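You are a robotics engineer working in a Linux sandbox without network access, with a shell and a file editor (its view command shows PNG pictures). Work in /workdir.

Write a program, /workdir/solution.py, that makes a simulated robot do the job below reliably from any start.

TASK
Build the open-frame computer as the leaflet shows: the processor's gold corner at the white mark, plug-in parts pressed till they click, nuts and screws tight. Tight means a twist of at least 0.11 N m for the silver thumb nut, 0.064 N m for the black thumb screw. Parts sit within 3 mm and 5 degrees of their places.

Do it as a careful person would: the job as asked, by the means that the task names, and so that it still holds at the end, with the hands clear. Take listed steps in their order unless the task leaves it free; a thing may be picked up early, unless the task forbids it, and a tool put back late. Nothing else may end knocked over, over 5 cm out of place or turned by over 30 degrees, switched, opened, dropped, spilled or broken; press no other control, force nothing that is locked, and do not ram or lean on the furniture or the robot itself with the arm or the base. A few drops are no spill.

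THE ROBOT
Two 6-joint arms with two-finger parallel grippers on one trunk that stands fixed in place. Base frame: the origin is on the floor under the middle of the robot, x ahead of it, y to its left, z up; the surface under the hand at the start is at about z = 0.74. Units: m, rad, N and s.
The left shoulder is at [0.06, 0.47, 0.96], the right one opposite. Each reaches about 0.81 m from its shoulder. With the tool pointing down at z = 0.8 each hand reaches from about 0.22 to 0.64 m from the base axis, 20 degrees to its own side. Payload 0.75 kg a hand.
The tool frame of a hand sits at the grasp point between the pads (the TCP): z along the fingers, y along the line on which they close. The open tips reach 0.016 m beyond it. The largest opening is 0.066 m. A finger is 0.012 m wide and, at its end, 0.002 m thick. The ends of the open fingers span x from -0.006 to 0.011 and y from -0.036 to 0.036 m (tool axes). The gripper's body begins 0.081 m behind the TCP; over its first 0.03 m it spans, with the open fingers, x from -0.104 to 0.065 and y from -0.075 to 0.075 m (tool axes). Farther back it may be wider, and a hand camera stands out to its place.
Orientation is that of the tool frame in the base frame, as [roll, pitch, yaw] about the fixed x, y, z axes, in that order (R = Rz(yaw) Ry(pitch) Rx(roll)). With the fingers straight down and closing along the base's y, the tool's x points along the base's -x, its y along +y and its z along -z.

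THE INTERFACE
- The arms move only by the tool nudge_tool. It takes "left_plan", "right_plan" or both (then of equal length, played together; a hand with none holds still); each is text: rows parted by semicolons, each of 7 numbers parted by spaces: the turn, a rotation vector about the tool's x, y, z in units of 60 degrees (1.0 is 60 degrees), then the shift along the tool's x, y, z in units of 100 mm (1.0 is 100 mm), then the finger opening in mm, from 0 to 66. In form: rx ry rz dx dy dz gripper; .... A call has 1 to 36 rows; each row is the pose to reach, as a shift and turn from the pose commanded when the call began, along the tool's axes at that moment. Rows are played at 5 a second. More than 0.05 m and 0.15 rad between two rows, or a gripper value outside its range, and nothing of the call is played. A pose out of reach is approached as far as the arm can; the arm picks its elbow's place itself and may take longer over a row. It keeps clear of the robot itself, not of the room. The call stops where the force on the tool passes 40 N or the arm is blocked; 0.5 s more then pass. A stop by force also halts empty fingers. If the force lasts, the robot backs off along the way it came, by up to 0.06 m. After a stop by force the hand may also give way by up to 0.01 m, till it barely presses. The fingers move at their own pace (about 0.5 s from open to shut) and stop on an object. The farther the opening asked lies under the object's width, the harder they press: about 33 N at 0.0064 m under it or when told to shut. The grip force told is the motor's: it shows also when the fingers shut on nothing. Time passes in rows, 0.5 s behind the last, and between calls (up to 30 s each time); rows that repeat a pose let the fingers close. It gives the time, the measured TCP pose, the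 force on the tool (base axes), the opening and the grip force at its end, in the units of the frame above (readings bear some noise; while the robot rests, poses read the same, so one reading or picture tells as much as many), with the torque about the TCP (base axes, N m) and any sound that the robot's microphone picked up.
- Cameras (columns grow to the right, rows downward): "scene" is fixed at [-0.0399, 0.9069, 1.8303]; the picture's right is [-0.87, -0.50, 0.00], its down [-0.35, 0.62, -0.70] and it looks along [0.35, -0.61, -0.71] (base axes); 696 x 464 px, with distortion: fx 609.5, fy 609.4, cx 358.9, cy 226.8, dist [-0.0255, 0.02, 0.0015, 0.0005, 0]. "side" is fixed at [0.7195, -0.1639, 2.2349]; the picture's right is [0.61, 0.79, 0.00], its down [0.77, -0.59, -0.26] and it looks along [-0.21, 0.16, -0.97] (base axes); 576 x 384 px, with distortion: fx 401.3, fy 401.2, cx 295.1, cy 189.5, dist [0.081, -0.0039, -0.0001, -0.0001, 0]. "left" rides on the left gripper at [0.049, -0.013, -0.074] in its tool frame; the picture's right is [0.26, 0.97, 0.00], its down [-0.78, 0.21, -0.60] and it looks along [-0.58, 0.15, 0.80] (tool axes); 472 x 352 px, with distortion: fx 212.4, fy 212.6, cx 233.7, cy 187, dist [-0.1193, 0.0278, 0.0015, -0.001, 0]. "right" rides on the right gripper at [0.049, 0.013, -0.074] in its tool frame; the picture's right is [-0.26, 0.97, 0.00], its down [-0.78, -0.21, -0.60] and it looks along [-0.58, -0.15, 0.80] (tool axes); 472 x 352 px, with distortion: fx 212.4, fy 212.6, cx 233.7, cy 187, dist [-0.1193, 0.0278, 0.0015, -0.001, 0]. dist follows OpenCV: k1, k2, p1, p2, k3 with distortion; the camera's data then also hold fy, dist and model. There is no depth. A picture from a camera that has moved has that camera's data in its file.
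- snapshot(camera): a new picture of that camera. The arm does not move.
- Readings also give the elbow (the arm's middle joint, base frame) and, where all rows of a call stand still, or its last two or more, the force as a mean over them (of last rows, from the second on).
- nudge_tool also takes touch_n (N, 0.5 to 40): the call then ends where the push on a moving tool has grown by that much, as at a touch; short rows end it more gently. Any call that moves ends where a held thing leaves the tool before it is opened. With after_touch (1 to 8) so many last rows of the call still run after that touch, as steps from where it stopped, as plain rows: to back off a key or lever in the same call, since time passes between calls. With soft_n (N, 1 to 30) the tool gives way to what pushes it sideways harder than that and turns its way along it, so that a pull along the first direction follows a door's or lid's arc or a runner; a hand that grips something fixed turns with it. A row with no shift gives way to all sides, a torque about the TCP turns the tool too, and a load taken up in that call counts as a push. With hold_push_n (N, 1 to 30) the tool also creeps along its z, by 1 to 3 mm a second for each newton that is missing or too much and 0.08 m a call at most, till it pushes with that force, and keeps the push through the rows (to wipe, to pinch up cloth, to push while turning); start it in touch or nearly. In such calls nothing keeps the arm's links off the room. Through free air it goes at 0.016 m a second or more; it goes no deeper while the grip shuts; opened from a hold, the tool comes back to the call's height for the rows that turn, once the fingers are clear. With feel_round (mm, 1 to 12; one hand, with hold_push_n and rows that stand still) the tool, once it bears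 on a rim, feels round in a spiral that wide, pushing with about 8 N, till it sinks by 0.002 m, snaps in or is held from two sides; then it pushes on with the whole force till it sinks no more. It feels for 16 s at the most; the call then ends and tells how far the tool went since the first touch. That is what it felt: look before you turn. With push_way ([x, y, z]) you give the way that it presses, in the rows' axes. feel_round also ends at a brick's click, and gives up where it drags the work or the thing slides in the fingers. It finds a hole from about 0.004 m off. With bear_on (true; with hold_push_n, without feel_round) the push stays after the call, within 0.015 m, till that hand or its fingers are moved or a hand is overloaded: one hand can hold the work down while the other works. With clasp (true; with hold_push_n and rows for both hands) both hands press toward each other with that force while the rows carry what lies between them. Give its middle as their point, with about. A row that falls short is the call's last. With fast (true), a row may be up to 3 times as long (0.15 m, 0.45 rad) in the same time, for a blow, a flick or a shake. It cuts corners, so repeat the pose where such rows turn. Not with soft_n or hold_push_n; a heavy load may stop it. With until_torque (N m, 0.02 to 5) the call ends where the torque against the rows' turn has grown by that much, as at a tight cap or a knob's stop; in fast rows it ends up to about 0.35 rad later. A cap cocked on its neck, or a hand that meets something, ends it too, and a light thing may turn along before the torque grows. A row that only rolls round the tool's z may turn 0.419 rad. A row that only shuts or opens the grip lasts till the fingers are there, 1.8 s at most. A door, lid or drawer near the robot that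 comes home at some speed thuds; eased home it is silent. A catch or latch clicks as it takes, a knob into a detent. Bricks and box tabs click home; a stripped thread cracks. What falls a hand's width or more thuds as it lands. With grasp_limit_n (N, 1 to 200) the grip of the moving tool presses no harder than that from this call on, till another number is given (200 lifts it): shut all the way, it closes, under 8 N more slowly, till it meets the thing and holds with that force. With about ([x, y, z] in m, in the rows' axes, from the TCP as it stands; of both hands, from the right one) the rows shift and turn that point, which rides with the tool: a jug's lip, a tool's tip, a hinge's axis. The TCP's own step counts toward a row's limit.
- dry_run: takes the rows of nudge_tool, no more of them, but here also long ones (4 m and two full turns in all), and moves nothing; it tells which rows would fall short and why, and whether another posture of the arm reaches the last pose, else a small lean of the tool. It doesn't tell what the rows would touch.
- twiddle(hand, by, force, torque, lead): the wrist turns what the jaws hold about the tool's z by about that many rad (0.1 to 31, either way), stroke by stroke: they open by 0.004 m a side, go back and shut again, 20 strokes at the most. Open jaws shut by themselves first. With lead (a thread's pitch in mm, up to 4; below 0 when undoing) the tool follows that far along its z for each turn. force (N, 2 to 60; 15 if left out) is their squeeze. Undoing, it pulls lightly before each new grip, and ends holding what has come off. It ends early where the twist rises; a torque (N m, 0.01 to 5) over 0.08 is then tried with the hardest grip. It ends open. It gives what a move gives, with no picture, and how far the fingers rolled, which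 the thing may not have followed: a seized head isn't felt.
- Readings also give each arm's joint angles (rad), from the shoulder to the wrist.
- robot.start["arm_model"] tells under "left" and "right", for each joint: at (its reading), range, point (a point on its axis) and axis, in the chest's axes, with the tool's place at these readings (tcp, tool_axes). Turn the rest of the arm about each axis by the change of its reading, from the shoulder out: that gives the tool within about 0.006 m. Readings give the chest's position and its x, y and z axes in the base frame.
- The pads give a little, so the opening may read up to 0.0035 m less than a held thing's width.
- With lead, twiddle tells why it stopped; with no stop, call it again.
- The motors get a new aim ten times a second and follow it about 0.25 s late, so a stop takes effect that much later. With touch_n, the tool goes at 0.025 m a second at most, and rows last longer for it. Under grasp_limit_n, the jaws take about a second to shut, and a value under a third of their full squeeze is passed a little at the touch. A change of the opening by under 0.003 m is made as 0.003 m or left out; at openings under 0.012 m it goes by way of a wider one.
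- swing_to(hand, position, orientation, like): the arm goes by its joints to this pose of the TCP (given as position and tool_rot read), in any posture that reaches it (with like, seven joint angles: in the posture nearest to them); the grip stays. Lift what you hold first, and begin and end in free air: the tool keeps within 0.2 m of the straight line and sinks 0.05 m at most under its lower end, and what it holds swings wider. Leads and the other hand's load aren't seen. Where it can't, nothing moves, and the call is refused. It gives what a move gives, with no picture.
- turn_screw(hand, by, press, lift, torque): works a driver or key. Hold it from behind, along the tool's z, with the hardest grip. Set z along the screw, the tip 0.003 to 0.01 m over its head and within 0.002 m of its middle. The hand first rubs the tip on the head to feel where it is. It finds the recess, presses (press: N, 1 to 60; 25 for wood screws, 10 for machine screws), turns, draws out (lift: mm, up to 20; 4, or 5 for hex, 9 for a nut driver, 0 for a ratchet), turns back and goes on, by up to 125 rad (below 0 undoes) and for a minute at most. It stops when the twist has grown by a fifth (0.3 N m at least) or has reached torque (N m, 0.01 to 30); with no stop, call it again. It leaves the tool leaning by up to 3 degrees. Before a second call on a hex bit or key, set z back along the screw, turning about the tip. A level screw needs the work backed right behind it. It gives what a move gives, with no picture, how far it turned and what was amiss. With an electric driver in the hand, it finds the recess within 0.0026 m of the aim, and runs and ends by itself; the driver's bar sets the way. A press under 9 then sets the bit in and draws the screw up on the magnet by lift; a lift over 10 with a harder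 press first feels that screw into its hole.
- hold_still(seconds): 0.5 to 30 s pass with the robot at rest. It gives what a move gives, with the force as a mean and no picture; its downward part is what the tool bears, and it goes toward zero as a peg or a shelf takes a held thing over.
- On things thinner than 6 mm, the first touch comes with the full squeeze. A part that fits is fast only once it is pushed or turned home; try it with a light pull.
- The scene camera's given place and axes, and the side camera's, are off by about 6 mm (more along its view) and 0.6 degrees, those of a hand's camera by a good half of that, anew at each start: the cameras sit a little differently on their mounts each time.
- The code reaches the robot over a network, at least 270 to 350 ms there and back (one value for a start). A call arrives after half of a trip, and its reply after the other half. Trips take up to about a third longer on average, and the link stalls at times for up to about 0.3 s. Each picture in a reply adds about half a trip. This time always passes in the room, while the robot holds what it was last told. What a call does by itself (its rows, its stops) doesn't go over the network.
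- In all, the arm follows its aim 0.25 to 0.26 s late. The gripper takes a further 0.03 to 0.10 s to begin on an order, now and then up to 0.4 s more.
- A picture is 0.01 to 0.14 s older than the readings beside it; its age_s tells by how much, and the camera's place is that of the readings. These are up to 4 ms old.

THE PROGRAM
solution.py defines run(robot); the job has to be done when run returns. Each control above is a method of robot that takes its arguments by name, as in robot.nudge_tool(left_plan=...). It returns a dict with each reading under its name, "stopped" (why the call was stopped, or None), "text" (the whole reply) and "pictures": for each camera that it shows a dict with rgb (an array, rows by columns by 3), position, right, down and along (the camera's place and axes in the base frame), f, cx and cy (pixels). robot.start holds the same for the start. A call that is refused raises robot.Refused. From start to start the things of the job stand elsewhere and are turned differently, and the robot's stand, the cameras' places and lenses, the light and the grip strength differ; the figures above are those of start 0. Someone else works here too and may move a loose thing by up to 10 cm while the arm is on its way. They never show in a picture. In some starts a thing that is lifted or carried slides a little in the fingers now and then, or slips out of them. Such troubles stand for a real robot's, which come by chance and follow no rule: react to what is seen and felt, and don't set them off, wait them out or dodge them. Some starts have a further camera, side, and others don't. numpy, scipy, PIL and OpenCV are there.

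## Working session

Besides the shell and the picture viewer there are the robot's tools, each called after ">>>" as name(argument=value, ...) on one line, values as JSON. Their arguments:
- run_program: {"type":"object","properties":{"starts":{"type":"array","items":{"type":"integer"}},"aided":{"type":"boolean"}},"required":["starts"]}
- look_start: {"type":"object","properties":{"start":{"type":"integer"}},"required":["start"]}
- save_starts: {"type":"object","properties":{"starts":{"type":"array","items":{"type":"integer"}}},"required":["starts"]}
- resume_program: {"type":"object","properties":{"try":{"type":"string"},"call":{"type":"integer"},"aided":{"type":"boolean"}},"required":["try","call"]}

Start 0 reads:
t: 0.0
left_position: [0.3289, 0.1305, 1.032]
left_tool_rot: [3.124, -0.012, 3.14]
left_contact_force: [0.6, -0.5, 0.2]
left_wrist_torque: [0.01, 0.04, -0.01]
left_width: 0.0659
left_grasp_force: 0.1
left_joint angles: [0.901, 0.269, 0.0, 1.307, 0.0, 1.587, 0.899]
left_elbow: [0.1449, 0.3619, 1.2329]
right_position: [0.3212, -0.1466, 1.0054]
right_tool_rot: [-3.124, -0.012, -3.138]
right_contact_force: [0.1, -0.1, -0.6]
right_wrist_torque: [0.01, 0.0, -0.05]
right_width: 0.0659
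right_grasp_force: 0.0
right_joint angles: [0.892, 0.215, 0.0, 1.475, -0.002, 1.473, 0.887]
right_elbow: [0.1369, -0.375, 1.2401]
chest position: [0.0001, -0.0001, 0.9599]
chest axes: [[1.0, 0.0, 0.0], [0.0, 1.0, 0.0], [0.0, 0.0, 1.0]]
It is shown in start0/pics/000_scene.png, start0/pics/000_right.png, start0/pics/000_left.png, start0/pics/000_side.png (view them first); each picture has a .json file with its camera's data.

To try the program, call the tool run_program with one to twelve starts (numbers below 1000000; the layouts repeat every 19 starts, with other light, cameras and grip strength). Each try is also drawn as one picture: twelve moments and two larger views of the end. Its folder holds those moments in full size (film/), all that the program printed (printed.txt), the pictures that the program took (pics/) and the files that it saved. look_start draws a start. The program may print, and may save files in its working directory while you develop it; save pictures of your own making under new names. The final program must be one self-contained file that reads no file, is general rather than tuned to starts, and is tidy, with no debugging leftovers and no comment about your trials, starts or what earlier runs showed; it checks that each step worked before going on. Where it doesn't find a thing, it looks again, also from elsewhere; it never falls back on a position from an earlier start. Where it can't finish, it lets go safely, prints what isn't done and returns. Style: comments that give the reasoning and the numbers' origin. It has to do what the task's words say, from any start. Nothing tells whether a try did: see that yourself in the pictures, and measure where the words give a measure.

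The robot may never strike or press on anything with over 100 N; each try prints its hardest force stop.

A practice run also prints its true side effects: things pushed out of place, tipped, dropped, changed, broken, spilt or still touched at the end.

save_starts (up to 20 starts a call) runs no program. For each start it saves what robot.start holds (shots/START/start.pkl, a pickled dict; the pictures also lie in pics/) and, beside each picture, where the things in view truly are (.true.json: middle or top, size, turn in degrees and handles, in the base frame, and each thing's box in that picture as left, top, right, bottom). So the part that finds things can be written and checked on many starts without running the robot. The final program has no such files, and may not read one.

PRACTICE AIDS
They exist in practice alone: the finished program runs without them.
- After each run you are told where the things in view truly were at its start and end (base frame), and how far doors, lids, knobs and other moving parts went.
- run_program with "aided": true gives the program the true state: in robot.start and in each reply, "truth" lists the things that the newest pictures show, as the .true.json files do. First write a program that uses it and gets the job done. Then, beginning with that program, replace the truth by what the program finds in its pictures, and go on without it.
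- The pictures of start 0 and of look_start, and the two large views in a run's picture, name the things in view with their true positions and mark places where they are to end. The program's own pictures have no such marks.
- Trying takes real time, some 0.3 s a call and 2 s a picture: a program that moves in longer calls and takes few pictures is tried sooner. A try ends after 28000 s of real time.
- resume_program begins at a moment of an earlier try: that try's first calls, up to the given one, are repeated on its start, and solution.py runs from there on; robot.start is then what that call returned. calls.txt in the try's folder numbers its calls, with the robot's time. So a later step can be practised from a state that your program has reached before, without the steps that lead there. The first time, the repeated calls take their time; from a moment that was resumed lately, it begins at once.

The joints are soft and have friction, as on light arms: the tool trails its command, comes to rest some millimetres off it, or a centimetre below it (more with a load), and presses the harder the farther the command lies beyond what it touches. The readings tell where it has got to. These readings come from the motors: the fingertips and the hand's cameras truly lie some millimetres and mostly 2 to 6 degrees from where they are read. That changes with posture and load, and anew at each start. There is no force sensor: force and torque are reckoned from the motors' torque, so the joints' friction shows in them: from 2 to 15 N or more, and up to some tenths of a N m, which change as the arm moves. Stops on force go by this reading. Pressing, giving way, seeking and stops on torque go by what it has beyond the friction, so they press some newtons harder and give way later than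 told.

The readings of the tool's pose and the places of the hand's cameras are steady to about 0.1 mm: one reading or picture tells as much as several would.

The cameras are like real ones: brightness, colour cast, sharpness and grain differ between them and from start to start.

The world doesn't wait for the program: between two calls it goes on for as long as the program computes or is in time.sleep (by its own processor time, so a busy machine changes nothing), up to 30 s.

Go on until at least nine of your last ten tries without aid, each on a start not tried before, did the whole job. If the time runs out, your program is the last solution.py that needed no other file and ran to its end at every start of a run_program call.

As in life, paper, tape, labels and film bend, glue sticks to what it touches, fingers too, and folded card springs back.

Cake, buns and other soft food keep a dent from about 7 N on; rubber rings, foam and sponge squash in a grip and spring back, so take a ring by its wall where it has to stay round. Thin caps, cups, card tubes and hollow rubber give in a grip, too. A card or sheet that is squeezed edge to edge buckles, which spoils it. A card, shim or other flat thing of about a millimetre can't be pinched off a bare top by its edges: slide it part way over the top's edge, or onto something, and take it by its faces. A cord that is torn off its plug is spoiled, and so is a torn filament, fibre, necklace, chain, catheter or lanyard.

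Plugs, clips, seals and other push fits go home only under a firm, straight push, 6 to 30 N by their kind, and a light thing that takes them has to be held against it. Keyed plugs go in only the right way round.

```bash
cd /workdir; ls -laR . | head -50; nproc; free -g; python3 -V; pip list 2>/dev/null
```

```text
.:
total 16
drwxr-xr-x  4 agent agent 4096 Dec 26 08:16 .
drwxr-xr-x 22 root  root  4096 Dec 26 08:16 ..
drwxr-xr-x  2 agent agent 4096 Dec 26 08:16 pics
drwxr-xr-x  3 agent agent 4096 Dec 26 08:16 start0

./pics:
total 8
drwxr-xr-x 2 agent agent 4096 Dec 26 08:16 .
drwxr-xr-x 4 agent agent 4096 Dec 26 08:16 ..

./start0:
total 12
drwxr-xr-x 3 agent agent 4096 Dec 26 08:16 .
drwxr-xr-x 4 agent agent 4096 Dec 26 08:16 ..
drwxr-xr-x 2 agent agent 4096 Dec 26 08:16 pics

./start0/pics:
total 1392
drwxr-xr-x 2 agent agent   4096 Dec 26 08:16 .
drwxr-xr-x 3 agent agent   4096 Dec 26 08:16 ..
-rw-r--r-- 1 agent agent    275 Jan  1  1970 000_left.json
-rw-r--r-- 1 agent agent 269857 Jan  1  1970 000_left.png
-rw-r--r-- 1 agent agent    279 Jan  1  1970 000_right.json
-rw-r--r-- 1 agent agent 266530 Jan  1  1970 000_right.png
-rw-r--r-- 1 agent agent    275 Jan  1  1970 000_scene.json
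-rw-r--r-- 1 agent agent 490339 Jan  1  1970 000_scene.png
-rw-r--r-- 1 agent agent    277 Jan  1  1970 000_side.json
-rw-r--r-- 1 agent agent 366314 Jan  1  1970 000_side.png
2
               total        used        free      shared  buff/cache   available
Mem:               3           0           3           0           0           3
Swap:              0           0           0
Python 3.13.15
```

View /workdir/start0/pics/000_scene.png

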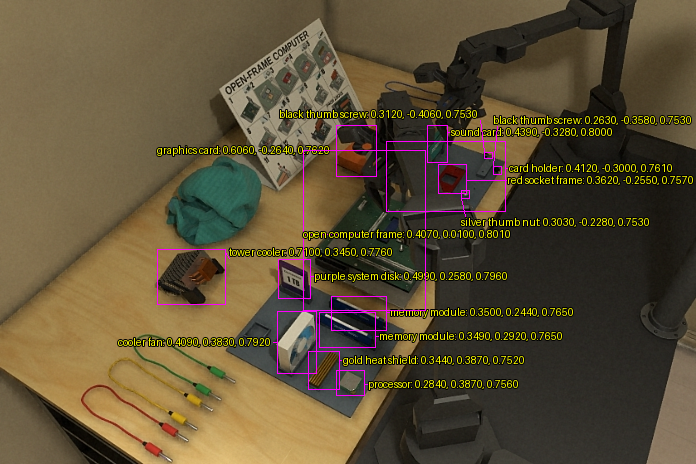

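View /workdir/start0/pics/000_right.png

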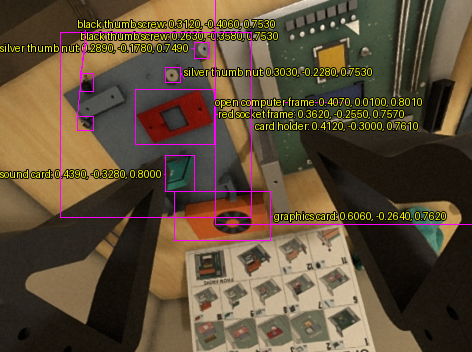

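View /workdir/start0/pics/000_left.png

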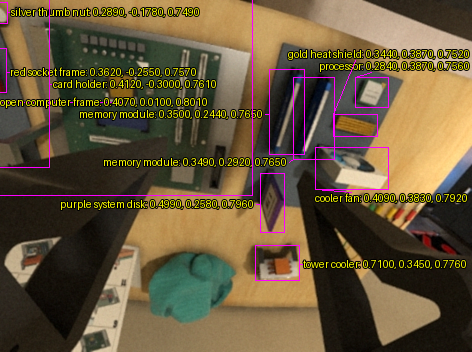

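View /workdir/start0/pics/000_side.png

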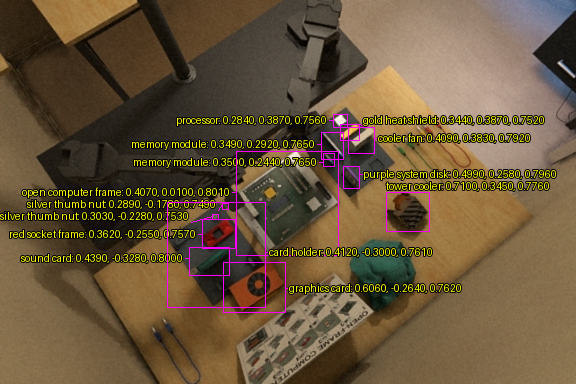

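>>> save_starts(starts=[0,1,2,3,4,5,6,7,8,9,10,11,12,13,14,15,16,17,18])

```text
shots/0: start.pkl, pics/000_scene.true.json, pics/000_right.true.json, pics/000_left.true.json, pics/000_side.true.json
shots/1: start.pkl, pics/000_scene.true.json, pics/000_right.true.json, pics/000_left.true.json, pics/000_side.true.json
shots/2: start.pkl, pics/000_scene.true.json, pics/000_right.true.json, pics/000_left.true.json, pics/000_side.true.json
shots/3: start.pkl, pics/000_scene.true.json, pics/000_right.true.json, pics/000_left.true.json, pics/000_side.true.json
shots/4: start.pkl, pics/000_scene.true.json, pics/000_right.true.json, pics/000_left.true.json, pics/000_side.true.json
shots/5: start.pkl, pics/000_scene.true.json, pics/000_right.true.json, pics/000_left.true.json, pics/000_side.true.json
shots/6: start.pkl, pics/000_scene.true.json, pics/000_right.true.json, pics/000_left.true.json, pics/000_side.true.json
shots/7: start.pkl, pics/000_scene.true.json, pics/000_right.true.json, pics/000_left.true.json, pics/000_side.true.json
shots/8: start.pkl, pics/000_scene.true.json, pics/000_right.true.json, pics/000_left.true.json, pics/000_side.true.json
shots/9: start.pkl, pics/000_scene.true.json, pics/000_right.true.json, pics/000_left.true.json, pics/000_side.true.json
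shots/10: start.pkl, pics/000_scene.true.json, pics/000_right.true.json, pics/000_left.true.json, pics/000_side.true.json
shots/11: start.pkl, pics/000_scene.true.json, pics/000_right.true.json, pics/000_left.true.json, pics/000_side.true.json
shots/12: start.pkl, pics/000_scene.true.json, pics/000_right.true.json, pics/000_left.true.json, pics/000_side.true.json
shots/13: start.pkl, pics/000_scene.true.json, pics/000_right.true.json, pics/000_left.true.json, pics/000_side.true.json
shots/14: start.pkl, pics/000_scene.true.json, pics/000_right.true.json, pics/000_left.true.json, pics/000_side.true.json
shots/15: start.pkl, pics/000_scene.true.json, pics/000_right.true.json, pics/000_left.true.json, pics/000_side.true.json
shots/16: start.pkl, pics/000_scene.true.json, pics/000_right.true.json, pics/000_left.true.json, pics/000_side.true.json
shots/17: start.pkl, pics/000_scene.true.json, pics/000_right.true.json, pics/000_left.true.json, pics/000_side.true.json
shots/18: start.pkl, pics/000_scene.true.json, pics/000_right.true.json, pics/000_left.true.json, pics/000_side.true.json
```

```bash
cd /workdir; cat start0/pics/*.json; python3 -c "
import numpy, scipy, PIL, cv2
print(numpy.__version__, scipy.__version__, PIL.__version__, cv2.__version__)"; python3 -m pip list 2>/dev/null; which gcc g++ cc; df -h /workdir /tmp
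```

```text
{"position": [0.2818, 0.1163, 1.1062], "right": [-0.2541, 0.967, 0.0187], "down": [0.7837, 0.1945, 0.5899], "along": [0.5668, 0.1645, -0.8073], "f": 212.4, "cx": 233.7, "cy": 187.0, "fy": 212.6, "dist": [-0.1193, 0.0278, 0.0015, -0.001, 0], "model": "radial", "age_s": 0.022}{"position": [0.2739, -0.1328, 1.0792], "right": [0.2517, 0.9676, -0.0199], "down": [0.7837, -0.1917, 0.5908], "along": [0.5679, -0.1644, -0.8066], "f": 212.4, "cx": 233.7, "cy": 187.0, "fy": 212.6, "dist": [-0.1193, 0.0278, 0.0015, -0.001, 0], "model": "radial", "age_s": 0.017}{"position": [-0.0399, 0.9069, 1.8303], "right": [-0.8678, -0.4969, 0.0], "down": [-0.3544, 0.6189, -0.701], "along": [0.3483, -0.6083, -0.7132], "f": 609.5, "cx": 358.9, "cy": 226.8, "fy": 609.4, "dist": [-0.0255, 0.02, 0.0015, 0.0005, 0], "model": "radial", "age_s": 0.042}{"position": [0.7195, -0.1639, 2.2349], "right": [0.6069, 0.7948, 0.0], "down": [0.7673, -0.5859, -0.2606], "along": [-0.2071, 0.1582, -0.9654], "f": 401.3, "cx": 295.1, "cy": 189.5, "fy": 401.2, "dist": [0.081, -0.0039, -0.0001, -0.0001, 0], "model": "radial", "age_s": 0.035}2.3.5 1.16.1 12.3.0 4.12.0
Filesystem      Size  Used Avail Use% Mounted on
/dev/vda        252G  1.4G   80G   2% /
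/dev/vda        252G  1.4G   80G   2% /which: no gcc in (/usr/local/sbin:/usr/local/bin:/usr/sbin:/usr/bin:/sbin:/bin)
which: no g++ in (/usr/local/sbin:/usr/local/bin:/usr/sbin:/usr/bin:/sbin:/bin)
which: no cc in (/usr/local/sbin:/usr/local/bin:/usr/sbin:/usr/bin:/sbin:/bin)
```

```bash
cd /workdir; ls shots/0 shots/0/pics; cat shots/0/pics/000_side.true.json; echo; python3 -c "
import pickle
d=pickle.load(open('shots/0/start.pkl','rb'))
for k,v in d.items():
    if k=='pictures':
        for c,p in v.items(): print(c,{a:(b if a!='rgb' else b.shape) for a,b in p.items()})
    else: print(k,':',v)
"
```

```text
shots/0:
pics
start.pkl

shots/0/pics:
000_left.json
000_left.png
000_left.true.json
000_right.json
000_right.png
000_right.true.json
000_scene.json
000_scene.png
000_scene.true.json
000_side.json
000_side.png
000_side.true.json
{"time_s": 0.0, "things": [{"name": "processor", "centre": [0.284, 0.387, 0.756], "size": [0.04, 0.04, 0.005], "yaw": -90.0, "tilt": 0, "foot_top_z": [0.754, 0.759], "box": [333, 114, 347, 127]}, {"name": "red socket frame", "centre": [0.362, -0.255, 0.757], "size": [0.11, 0.054, 0.006], "yaw": -90.0, "tilt": 0, "foot_top_z": [0.754, 0.76], "box": [202, 219, 235, 248]}, {"name": "cooler fan", "centre": [0.409, 0.383, 0.792], "size": [0.092, 0.025, 0.092], "yaw": -90.0, "tilt": 0, "foot_top_z": [0.746, 0.838], "box": [348, 127, 374, 153]}, {"name": "silver thumb nut", "centre": [0.289, -0.178, 0.749], "size": [0.018, 0.017, 0.014], "yaw": -22.0, "tilt": 48, "foot_top_z": [0.735, 0.762], "box": [222, 203, 228, 209]}, {"name": "silver thumb nut", "centre": [0.303, -0.228, 0.753], "size": [0.018, 0.017, 0.014], "yaw": 112.0, "tilt": 0, "foot_top_z": [0.746, 0.76], "box": [212, 214, 218, 219]}, {"name": "gold heat shield", "centre": [0.344,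 0.387, 0.752], "size": [0.08, 0.022, 0.013], "yaw": -90.0, "tilt": 0, "foot_top_z": [0.746, 0.759], "box": [340, 124, 359, 140]}, {"name": "memory module", "centre": [0.349, 0.292, 0.765], "size": [0.007, 0.133, 0.039], "yaw": -90.0, "tilt": 0, "foot_top_z": [0.746, 0.785], "box": [321, 132, 343, 159]}, {"name": "memory module", "centre": [0.35, 0.244, 0.765], "size": [0.007, 0.133, 0.039], "yaw": -90.0, "tilt": 0, "foot_top_z": [0.746, 0.785], "box": [323, 153, 334, 166]}, {"name": "tower cooler", "centre": [0.71, 0.345, 0.776], "size": [0.099, 0.073, 0.122], "yaw": 101.0, "tilt": 119, "foot_top_z": [0.714, 0.838], "box": [386, 192, 429, 231]}, {"name": "sound card", "centre": [0.439, -0.328, 0.8], "size": [0.136, 0.021, 0.106], "yaw": -90.0, "tilt": 0, "foot_top_z": [0.747, 0.853], "box": [189, 247, 229, 275]}, {"name": "graphics card", "centre": [0.606, -0.264, 0.762], "size": [0.193, 0.037, 0.106], "yaw": -96.0, "tilt": 86, "foot_top_z": [0.739, 0.784], "box": [223, 262, 285, 312]}, {"name": "black thumb screw", "centre": [0.263, -0.358, 0.753], "size": [0.014, 0.014, 0.023], "yaw": 54.0, "tilt": 90, "foot_top_z": [0.745, 0.761]}, {"name": "black thumb screw", "centre": [0.312, -0.406, 0.753], "size": [0.014, 0.014, 0.023], "yaw": 115.0, "tilt": 90, "foot_top_z": [0.745, 0.761]}, {"name": "purple system disk", "centre": [0.499, 0.258, 0.796], "size": [0.007, 0.07, 0.1], "yaw": -90.0, "tilt": 0, "foot_top_z": [0.746, 0.846], "box": [343, 166, 359, 188]}, {"name": "open computer frame", "centre": [0.407, 0.01, 0.801], "size": [0.325, 0.264, 0.123], "yaw": -90.0, "tilt": 0, "foot_top_z": [0.74, 0.863], "box": [236, 151, 338, 255]}, {"name": "card holder", "centre": [0.412, -0.3, 0.761], "size": [0.23, 0.3, 0.042], "yaw": -90.0, "tilt": 0, "foot_top_z": [0.74, 0.782], "box":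 [167, 202, 265, 307]}]}
stopped : None
text : t: 0.0
left_position: [0.3289, 0.1305, 1.032]
left_tool_rot: [3.124, -0.012, 3.14]
left_contact_force: [0.6, -0.5, 0.2]
left_wrist_torque: [0.01, 0.04, -0.01]
left_width: 0.0659
left_grasp_force: 0.1
left_joint angles: [0.901, 0.269, 0.0, 1.307, 0.0, 1.587, 0.899]
left_elbow: [0.1449, 0.3619, 1.2329]
right_position: [0.3212, -0.1466, 1.0054]
right_tool_rot: [-3.124, -0.012, -3.138]
right_contact_force: [0.1, -0.1, -0.6]
right_wrist_torque: [0.01, 0.0, -0.05]
right_width: 0.0659
right_grasp_force: 0.0
right_joint angles: [0.892, 0.215, 0.0, 1.475, -0.002, 1.473, 0.887]
right_elbow: [0.1369, -0.375, 1.2401]
chest position: [0.0001, -0.0001, 0.9599]
chest axes: [[1.0, 0.0, 0.0], [0.0, 1.0, 0.0], [0.0, 0.0, 1.0]]
t : 0.0
left_position : [0.3289, 0.1305, 1.032]
left_tool_rot : [3.124, -0.012, 3.14]
left_contact_force : [0.6, -0.5, 0.2]
left_wrist_torque : [0.01, 0.04, -0.01]
left_width : 0.0659
left_grasp_force : 0.1
left_joint angles : [0.901, 0.269, 0.0, 1.307, 0.0, 1.587, 0.899]
left_elbow : [0.1449, 0.3619, 1.2329]
right_position : [0.3212, -0.1466, 1.0054]
right_tool_rot : [-3.124, -0.012, -3.138]
right_contact_force : [0.1, -0.1, -0.6]
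right_wrist_torque : [0.01, 0.0, -0.05]
right_width : 0.0659
right_grasp_force : 0.0
right_joint angles : [0.892, 0.215, 0.0, 1.475, -0.002, 1.473, 0.887]
right_elbow : [0.1369, -0.375, 1.2401]
chest position : [0.0001, -0.0001, 0.9599]
chest axes : [[1.0, 0.0, 0.0], [0.0, 1.0, 0.0], [0.0, 0.0, 1.0]]
scene {'position': array([-0.0399,  0.9069,  1.8303]), 'right': array([-0.8678, -0.4969,  0.    ]), 'down': array([-0.3544,  0.6189, -0.701 ]), 'along': array([ 0.3483, -0.6083, -0.7132]), 'f': 609.5, 'cx': 358.9, 'cy': 226.8, 'fy': 609.4, 'dist': array([-0.0255,  0.02  ,  0.0015,  0.0005,  0.    ]), 'model': 'radial', 'age_s': 0.042, 'rgb': (464, 696, 3)}
right {'position': array([ 0.2739, -0.1328,  1.0792]), 'right': array([ 0.2517,  0.9676, -0.0199]), 'down': array([ 0.7837, -0.1917,  0.5908]), 'along': array([ 0.5679, -0.1644, -0.8066]), 'f': 212.4, 'cx': 233.7, 'cy': 187.0, 'fy': 212.6, 'dist': array([-0.1193,  0.0278,  0.0015, -0.001 ,  0.    ]), 'model': 'radial', 'age_s': 0.017, 'rgb': (352, 472, 3)}
left {'position': array([0.2818, 0.1163, 1.1062]), 'right': array([-0.2541,  0.967 ,  0.0187]), 'down': array([0.7837, 0.1945, 0.5899]), 'along': array([ 0.5668,  0.1645, -0.8073]), 'f': 212.4, 'cx': 233.7, 'cy': 187.0, 'fy': 212.6, 'dist': array([-0.1193,  0.0278,  0.0015, -0.001 ,  0.    ]), 'model': 'radial', 'age_s': 0.022, 'rgb': (352, 472, 3)}
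side {'position': array([ 0.7195, -0.1639,  2.2349]), 'right': array([0.6069, 0.7948, 0.    ]), 'down': array([ 0.7673, -0.5859, -0.2606]), 'along': array([-0.2071,  0.1582, -0.9654]), 'f': 401.3, 'cx': 295.1, 'cy': 189.5, 'fy': 401.2, 'dist': array([ 0.081 , -0.0039, -0.0001, -0.0001,  0.    ]), 'model': 'radial', 'age_s': 0.035, 'rgb': (384, 576, 3)}
arm_model : {'left': {'at': [0.90076, 0.26965, 0.0, 1.30673, 0.0, 1.5865, 0.89815], 'range': [[-3.05433, 3.05433], [-1.81514, 1.22173], [0.0, 0.0], [0.03491, 3.10669], [-3.05433, 3.05433], [-1.8326, 2.19911], [-3.05433, 3.05433]], 'point': [[0.06, 0.47, -0.048], [0.06, 0.47, 0.0], [0.06, 0.47, 0.0], [0.1453, 0.3624, 0.2733], [0.2695, 0.2056, 0.2722], [0.3316, 0.1272, 0.2716], [0.3302, 0.129, 0.1669]], 'axis': [[0.0, 0.0, -1.0], [0.7838, 0.621, 0.0], [0.0, 0.0, 0.0], [0.7838, 0.621, 0.0], [-0.621, 0.7838, 0.0055], [0.7838, 0.621, -0.0001], [0.0133, -0.0167, 0.9998]], 'slides': [False, False, False, False, False, False, False], 'tcp': [0.329, 0.1306, 0.0719], 'tool_axes': [[-0.9999, 0.0018, 0.0125], [0.002, 0.9999, 0.0166], [-0.0125, 0.0167, -0.9998]]}, 'right': {'at': [0.89186, 0.21415, 0.0, 1.47463, -0.00087, 1.47376, 0.88698], 'range': [[-3.05433, 3.05433], [-1.81514, 1.22173], [0.0, 0.0], [0.03491, 3.10669], [-3.05433, 3.05433], [-1.8326, 2.19911], [-3.05433, 3.05433]], 'point': [[0.06, -0.47, -0.048], [0.06, -0.47, 0.0], [0.06, -0.47, 0.0], [0.1366, -0.3751, 0.2805], [0.2613, -0.2205, 0.2569], [0.3237, -0.1432, 0.2452], [0.3223, -0.145, 0.1405]], 'axis': [[0.0, 0.0, 1.0], [-0.7783, 0.6279, 0.0], [0.0, 0.0, 0.0], [-0.7783, 0.6279, 0.0], [0.6236, 0.7729, -0.1177], [-0.7783, 0.6278, -0.0009], [-0.0125, -0.0169, -0.9998]], 'slides': [False, False, False, False, False, False, False], 'tcp': [0.3212, -0.1466, 0.0455], 'tool_axes':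 [[-0.9999, -0.0042, 0.0117], [-0.0044, 0.9998, -0.0169], [-0.0117, -0.0169, -0.9998]]}}
```

```bash
cd /workdir; cat > show_true.py <<'E'
import json,glob,sys
for s in range(19):
    things={}
    for f in sorted(glob.glob(f'shots/{s}/pics/*.true.json')):
        for t in json.load(open(f))['things']:
            things[(t['name'],tuple(t['centre']))]=t
    print('== start',s,[f.split('_')[-1][:-10] for f in sorted(glob.glob(f'shots/{s}/pics/*.true.json'))])
    for k in sorted(things):
        t=things[k]
        print('  ',{a:b for a,b in t.items() if a!='box'}.values())
E
python3 show_true.py | sed 's/dict_values(\[//; s/\])$//' | head -110
python3 - <<'E'
from PIL import Image
ims=[Image.open(f'/workdir/shots/{s}/pics/000_scene.png') for s in range(19)]
print([i.size for i in ims])
for k in range(0,19,6):
    M=Image.new('RGB',(696*3,464*2))
    for j,i in enumerate(ims[k:k+6]): M.paste(i.resize((696,464)),((j%3)*696,(j//3)*464))
    M.save(f'/tmp/m{k}.png')
E
```

```text
== start 0 ['left', 'right', 'scene', 'side']
   'black thumb screw', [0.263, -0.358, 0.753], [0.014, 0.014, 0.023], 54.0, 90, [0.745, 0.761]
   'black thumb screw', [0.312, -0.406, 0.753], [0.014, 0.014, 0.023], 115.0, 90, [0.745, 0.761]
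   'card holder', [0.412, -0.3, 0.761], [0.23, 0.3, 0.042], -90.0, 0, [0.74, 0.782]
   'cooler fan', [0.409, 0.383, 0.792], [0.092, 0.025, 0.092], -90.0, 0, [0.746, 0.838]
   'gold heat shield', [0.344, 0.387, 0.752], [0.08, 0.022, 0.013], -90.0, 0, [0.746, 0.759]
   'graphics card', [0.606, -0.264, 0.762], [0.193, 0.037, 0.106], -96.0, 86, [0.739, 0.784]
   'memory module', [0.349, 0.292, 0.765], [0.007, 0.133, 0.039], -90.0, 0, [0.746, 0.785]
   'memory module', [0.35, 0.244, 0.765], [0.007, 0.133, 0.039], -90.0, 0, [0.746, 0.785]
   'open computer frame', [0.407, 0.01, 0.801], [0.325, 0.264, 0.123], -90.0, 0, [0.74, 0.863]
   'processor', [0.284, 0.387, 0.756], [0.04, 0.04, 0.005], -90.0, 0, [0.754, 0.759]
   'purple system disk', [0.499, 0.258, 0.796], [0.007, 0.07, 0.1], -90.0, 0, [0.746, 0.846]
   'red socket frame', [0.362, -0.255, 0.757], [0.11, 0.054, 0.006], -90.0, 0, [0.754, 0.76]
   'silver thumb nut', [0.289, -0.178, 0.749], [0.018, 0.017, 0.014], -22.0, 48, [0.735, 0.762]
   'silver thumb nut', [0.303, -0.228, 0.753], [0.018, 0.017, 0.014], 112.0, 0, [0.746, 0.76]
   'sound card', [0.439, -0.328, 0.8], [0.136, 0.021, 0.106], -90.0, 0, [0.747, 0.853]
   'tower cooler', [0.71, 0.345, 0.776], [0.099, 0.073, 0.122], 101.0, 119, [0.714, 0.838]
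== start 1 ['left', 'right', 'scene', 'side']
   'black thumb screw', [0.27, -0.479, 0.753], [0.014, 0.014, 0.023], 62.0, 90, [0.745, 0.761]
   'black thumb screw', [0.301, -0.435, 0.759], [0.014, 0.014, 0.023], -95.0, 0, [0.748, 0.771]
   'cooler fan', [0.425, 0.277, 0.792], [0.092, 0.025, 0.092], -88.0, 0, [0.746, 0.838]
   'gold heat shield', [0.36, 0.279, 0.752], [0.08, 0.022, 0.013], -88.0, 0, [0.746, 0.759]
   'graphics card', [0.508, -0.294, 0.778], [0.193, 0.037, 0.106], 173.0, 55, [0.732, 0.823]
   'memory holder', [0.417, 0.226, 0.754], [0.23, 0.3, 0.028], -88.0, 0, [0.74, 0.768]
   'memory module', [0.368, 0.184, 0.765], [0.007, 0.133, 0.039], -88.0, 0, [0.746, 0.785]
   'memory module', [0.37, 0.137, 0.765], [0.007, 0.133, 0.039], -88.0, 0, [0.746, 0.785]
   'open computer frame', [0.407, -0.09, 0.801], [0.325, 0.264, 0.123], -90.0, 0, [0.74, 0.863]
   'processor', [0.3, 0.277, 0.756], [0.04, 0.04, 0.005], -88.0, 0, [0.754, 0.759]
   'purple system disk', [0.52, 0.155, 0.796], [0.007, 0.07, 0.1], -88.0, 0, [0.746, 0.846]
   'red socket frame', [0.372, -0.366, 0.757], [0.11, 0.054, 0.006], -95.0, 0, [0.754, 0.76]
   'silver thumb nut', [0.273, -0.358, 0.753], [0.018, 0.017, 0.014], -89.0, 0, [0.746, 0.76]
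   'silver thumb nut', [0.32, -0.307, 0.753], [0.018, 0.017, 0.014], 43.0, 0, [0.746, 0.76]
   'sound card', [0.443, -0.445, 0.8], [0.136, 0.021, 0.106], -95.0, 0, [0.747, 0.853]
   'tower cooler', [0.601, 0.292, 0.776], [0.099, 0.073, 0.122], 79.0, 119, [0.714, 0.838]
== start 2 ['left', 'right', 'scene', 'side']
   'black thumb screw', [0.255, -0.415, 0.747], [0.014, 0.014, 0.023], -68.0, 90, [0.74, 0.754]
   'black thumb screw', [0.271, -0.373, 0.753], [0.014, 0.014, 0.023], -146.0, 90, [0.746, 0.76]
   'card holder', [0.412, -0.35, 0.761], [0.23, 0.3, 0.042], -90.0, 0, [0.74, 0.782]
   'cooler fan', [0.593, 0.296, 0.786], [0.092, 0.025, 0.092], -94.0, 0, [0.74, 0.832]
   'gold heat shield', [0.357, 0.325, 0.752], [0.08, 0.022, 0.013], -90.0, 0, [0.746, 0.759]
   'graphics card', [0.57, -0.351, 0.764], [0.193, 0.037, 0.106], 171.0, 90, [0.74, 0.788]
   'memory module', [0.362, 0.182, 0.765], [0.007, 0.133, 0.039], -90.0, 0, [0.746, 0.785]
   'memory module', [0.362, 0.23, 0.765], [0.007, 0.133, 0.039], -90.0, 0, [0.746, 0.785]
   'open computer frame', [0.407, -0.04, 0.801], [0.325, 0.264, 0.123], -90.0, 0, [0.74, 0.863]
   'processor', [0.297, 0.325, 0.756], [0.04, 0.04, 0.005], -90.0, 0, [0.754, 0.759]
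   'purple system disk', [0.512, 0.195, 0.796], [0.007, 0.07, 0.1], -90.0, 0, [0.746, 0.846]
   'red socket frame', [0.362, -0.305, 0.757], [0.11, 0.054, 0.006], -90.0, 0, [0.754, 0.76]
   'silver thumb nut', [0.286, -0.243, 0.753], [0.018, 0.017, 0.014], -34.0, 0, [0.746, 0.76]
   'silver thumb nut', [0.292, -0.315, 0.753], [0.018, 0.017, 0.014], -90.0, 0, [0.746, 0.76]
   'sound card', [0.439, -0.378, 0.8], [0.136, 0.021, 0.106], -90.0, 0, [0.747, 0.853]
   'tower cooler', [0.512, 0.32, 0.807], [0.099, 0.073, 0.122], -90.0, 0, [0.746, 0.868]
== start 3 ['left', 'right', 'scene', 'side']
   'black thumb screw', [0.297, -0.332, 0.759], [0.014, 0.014, 0.023], -90.0, 0, [0.748, 0.771]
   'black thumb screw', [0.31, -0.247, 0.753], [0.014, 0.014, 0.023], -43.0, 90, [0.745, 0.761]
   'card holder', [0.412, -0.25, 0.761], [0.23, 0.3, 0.042], -90.0, 0, [0.74, 0.782]
   'cooler fan', [0.422, 0.42, 0.792], [0.092, 0.025, 0.092], -90.0, 0, [0.746, 0.838]
   'gold heat shield', [0.357, 0.425, 0.752], [0.08, 0.022, 0.013], -90.0, 0, [0.746, 0.759]
   'graphics card', [0.592, -0.281, 0.763], [0.193, 0.037, 0.106], 112.0, 93, [0.74, 0.786]
   'memory module', [0.362, 0.282, 0.765], [0.007, 0.133, 0.039], -90.0, 0, [0.746, 0.785]
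   'memory module', [0.362, 0.33, 0.765], [0.007, 0.133, 0.039], -90.0, 0, [0.746, 0.785]
   'open computer frame', [0.407, 0.06, 0.801], [0.325, 0.264, 0.123], -90.0, 0, [0.74, 0.863]
   'processor', [0.297, 0.425, 0.756], [0.04, 0.04, 0.005], -90.0, 0, [0.754, 0.759]
   'purple system disk', [0.512, 0.295, 0.796], [0.007, 0.07, 0.1], -90.0, 0, [0.746, 0.846]
   'red socket frame', [0.362, -0.205, 0.757], [0.11, 0.054, 0.006], -90.0, 0, [0.754, 0.76]
   'silver thumb nut', [0.271, -0.159, 0.753], [0.018, 0.017, 0.014], -69.0, 0, [0.746, 0.76]
   'silver thumb nut', [0.299, -0.207, 0.753], [0.018, 0.017, 0.014], 61.0, 0, [0.746, 0.76]
   'sound card', [0.439, -0.278, 0.8], [0.136, 0.021, 0.106], -90.0, 0, [0.747, 0.853]
   'tower cooler', [0.563, 0.471, 0.778], [0.099, 0.073, 0.122], -27.0, 106, [0.726, 0.83]
== start 4 ['left', 'right', 'scene', 'side']
   'black thumb screw', [0.222, -0.322, 0.747], [0.014, 0.014, 0.023], 136.0, 90, [0.737, 0.757]
   'black thumb screw', [0.248, -0.4, 0.747], [0.014, 0.014, 0.023], 149.0, 90, [0.737, 0.757]
   'card holder', [0.412, -0.3, 0.761], [0.23, 0.3, 0.042], -90.0, 0, [0.74, 0.782]
   'cooler fan', [0.422, 0.37, 0.792], [0.092, 0.025, 0.092], -90.0, 0, [0.746, 0.838]
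   'gold heat shield', [0.357, 0.375, 0.752], [0.08, 0.022, 0.013], -90.0, 0, [0.746, 0.759]
   'graphics card', [0.594, -0.293, 0.763], [0.193, 0.037, 0.106], -134.0, 92, [0.74, 0.786]
   'memory module', [0.362, 0.232, 0.765], [0.007, 0.133, 0.039], -90.0, 0, [0.746, 0.785]
   'memory module', [0.362, 0.28, 0.765], [0.007, 0.133, 0.039], -90.0, 0, [0.746, 0.785]
   'open computer frame', [0.407, 0.01, 0.801], [0.325, 0.264, 0.123], -90.0, 0, [0.74, 0.863]
   'processor', [0.297, 0.375, 0.756], [0.04, 0.04, 0.005], -90.0, 0, [0.754, 0.759]
   'purple system disk', [0.512, 0.245, 0.796], [0.007, 0.07, 0.1], -90.0, 0, [0.746, 0.846]
   'red socket frame', [0.362, -0.255, 0.757], [0.11, 0.054, 0.006], -90.0, 0, [0.754, 0.76]
   'silver thumb nut', [0.253, -0.286, 0.748], [0.018, 0.017, 0.014], -5.0, 14, [0.739, 0.758]
   'silver thumb nut', [0.267, -0.209, 0.753], [0.018, 0.017, 0.014], -107.0, 0, [0.746, 0.76]
   'sound card', [0.439, -0.328, 0.8], [0.136, 0.021, 0.106], -90.0, 0, [0.747, 0.853]
   'tower cooler', [0.554, 0.398, 0.781], [0.099, 0.073, 0.122], -105.0, 114, [0.719, 0.843]
== start 5 ['left', 'right', 'scene', 'side']
   'black thumb screw', [0.253, -0.434, 0.747], [0.014, 0.014, 0.023], -90.0, 90, [0.74, 0.754]
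   'black thumb screw', [0.285, -0.479, 0.753], [0.014, 0.014, 0.023], -13.0, 90, [0.745, 0.761]
   'cooler fan', [0.4, 0.273, 0.792], [0.092, 0.025, 0.092], -93.0, 0, [0.746, 0.838]
   'gold heat shield', [0.335, 0.281, 0.752], [0.08, 0.022, 0.013], -93.0, 0, [0.746, 0.759]
   'graphics card', [0.657, -0.459, 0.758], [0.193, 0.037, 0.106], -74.0, 90, [0.74, 0.777]
   'memory holder', [0.388, 0.223, 0.754], [0.23, 0.3, 0.028], -93.0, 0, [0.74, 0.768]
   'memory module', [0.334, 0.138, 0.765], [0.007, 0.133, 0.039], -93.0, 0, [0.746, 0.785]
   'memory module', [0.336, 0.186, 0.765], [0.007, 0.133, 0.039], -93.0, 0, [0.746, 0.785]
   'open computer frame', [0.407, -0.09, 0.801], [0.325, 0.264, 0.123], -90.0, 0, [0.74, 0.863]
   'processor', [0.275, 0.284, 0.756], [0.04, 0.04, 0.005], -93.0, 0, [0.754, 0.759]
   'purple system disk', [0.484, 0.144, 0.796], [0.007, 0.07, 0.1], -93.0, 0, [0.746, 0.846]
   'red socket frame', [0.376, -0.359, 0.757], [0.11, 0.054, 0.006], -87.0, 0, [0.754, 0.76]
   'silver thumb nut', [0.281, -0.28, 0.749], [0.018, 0.017, 0.014], 4.0, 90, [0.737, 0.76]
   'silver thumb nut', [0.307, -0.372, 0.753], [0.018, 0.017, 0.014], -87.0, 0, [0.746, 0.76]
   'sound card', [0.457, -0.428, 0.8], [0.136, 0.021, 0.106], -87.0, 0, [0.747, 0.853]
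   'tower cooler', [0.539, 0.321, 0.781], [0.099, 0.073, 0.122], 146.0, 125, [0.716, 0.846]
== start 6 ['left', 'right', 'scene', 'side']
   'black thumb screw', [0.273, -0.342, 0.753], [0.014, 0.014, 0.023], 166.0, 90, [0.746, 0.76]
   'black thumb screw', [0.305, -0.298, 0.753], [0.014, 0.014, 0.023], 13.0, 90, [0.746, 0.76]
   'card holder', [0.412, -0.3, 0.761], [0.23, 0.3, 0.042], -90.0, 0, [0.74, 0.782]
   'cooler fan', [0.602, 0.378, 0.786], [0.092, 0.025, 0.092], -129.0, 0, [0.74, 0.832]
   'gold heat shield', [0.357, 0.375, 0.752], [0.08, 0.022, 0.013], -90.0, 0, [0.746, 0.759]
   'graphics card', [0.558, -0.295, 0.765], [0.193, 0.037, 0.106], 168.0, 91, [0.74, 0.79]
   'memory module', [0.362, 0.232, 0.765], [0.007, 0.133, 0.039], -90.0, 0, [0.746, 0.785]
[(696, 464), (696, 464), (696, 464), (696, 464), (696, 464), (696, 464), (696, 464), (696, 464), (696, 464), (696, 464), (696, 464), (696, 464), (696, 464), (696, 464), (696, 464), (696, 464), (696, 464), (696, 464), (696, 464)]Traceback (most recent call last):
  File "/workdir/show_true.py", line 10, in <module>
    print('  ',{a:b for a,b in t.items() if a!='box'}.values())
    ~~~~~^^^^^^^^^^^^^^^^^^^^^^^^^^^^^^^^^^^^^^^^^^^^^^^^^^^^^^
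BrokenPipeError: [Errno 32] Broken pipe
```

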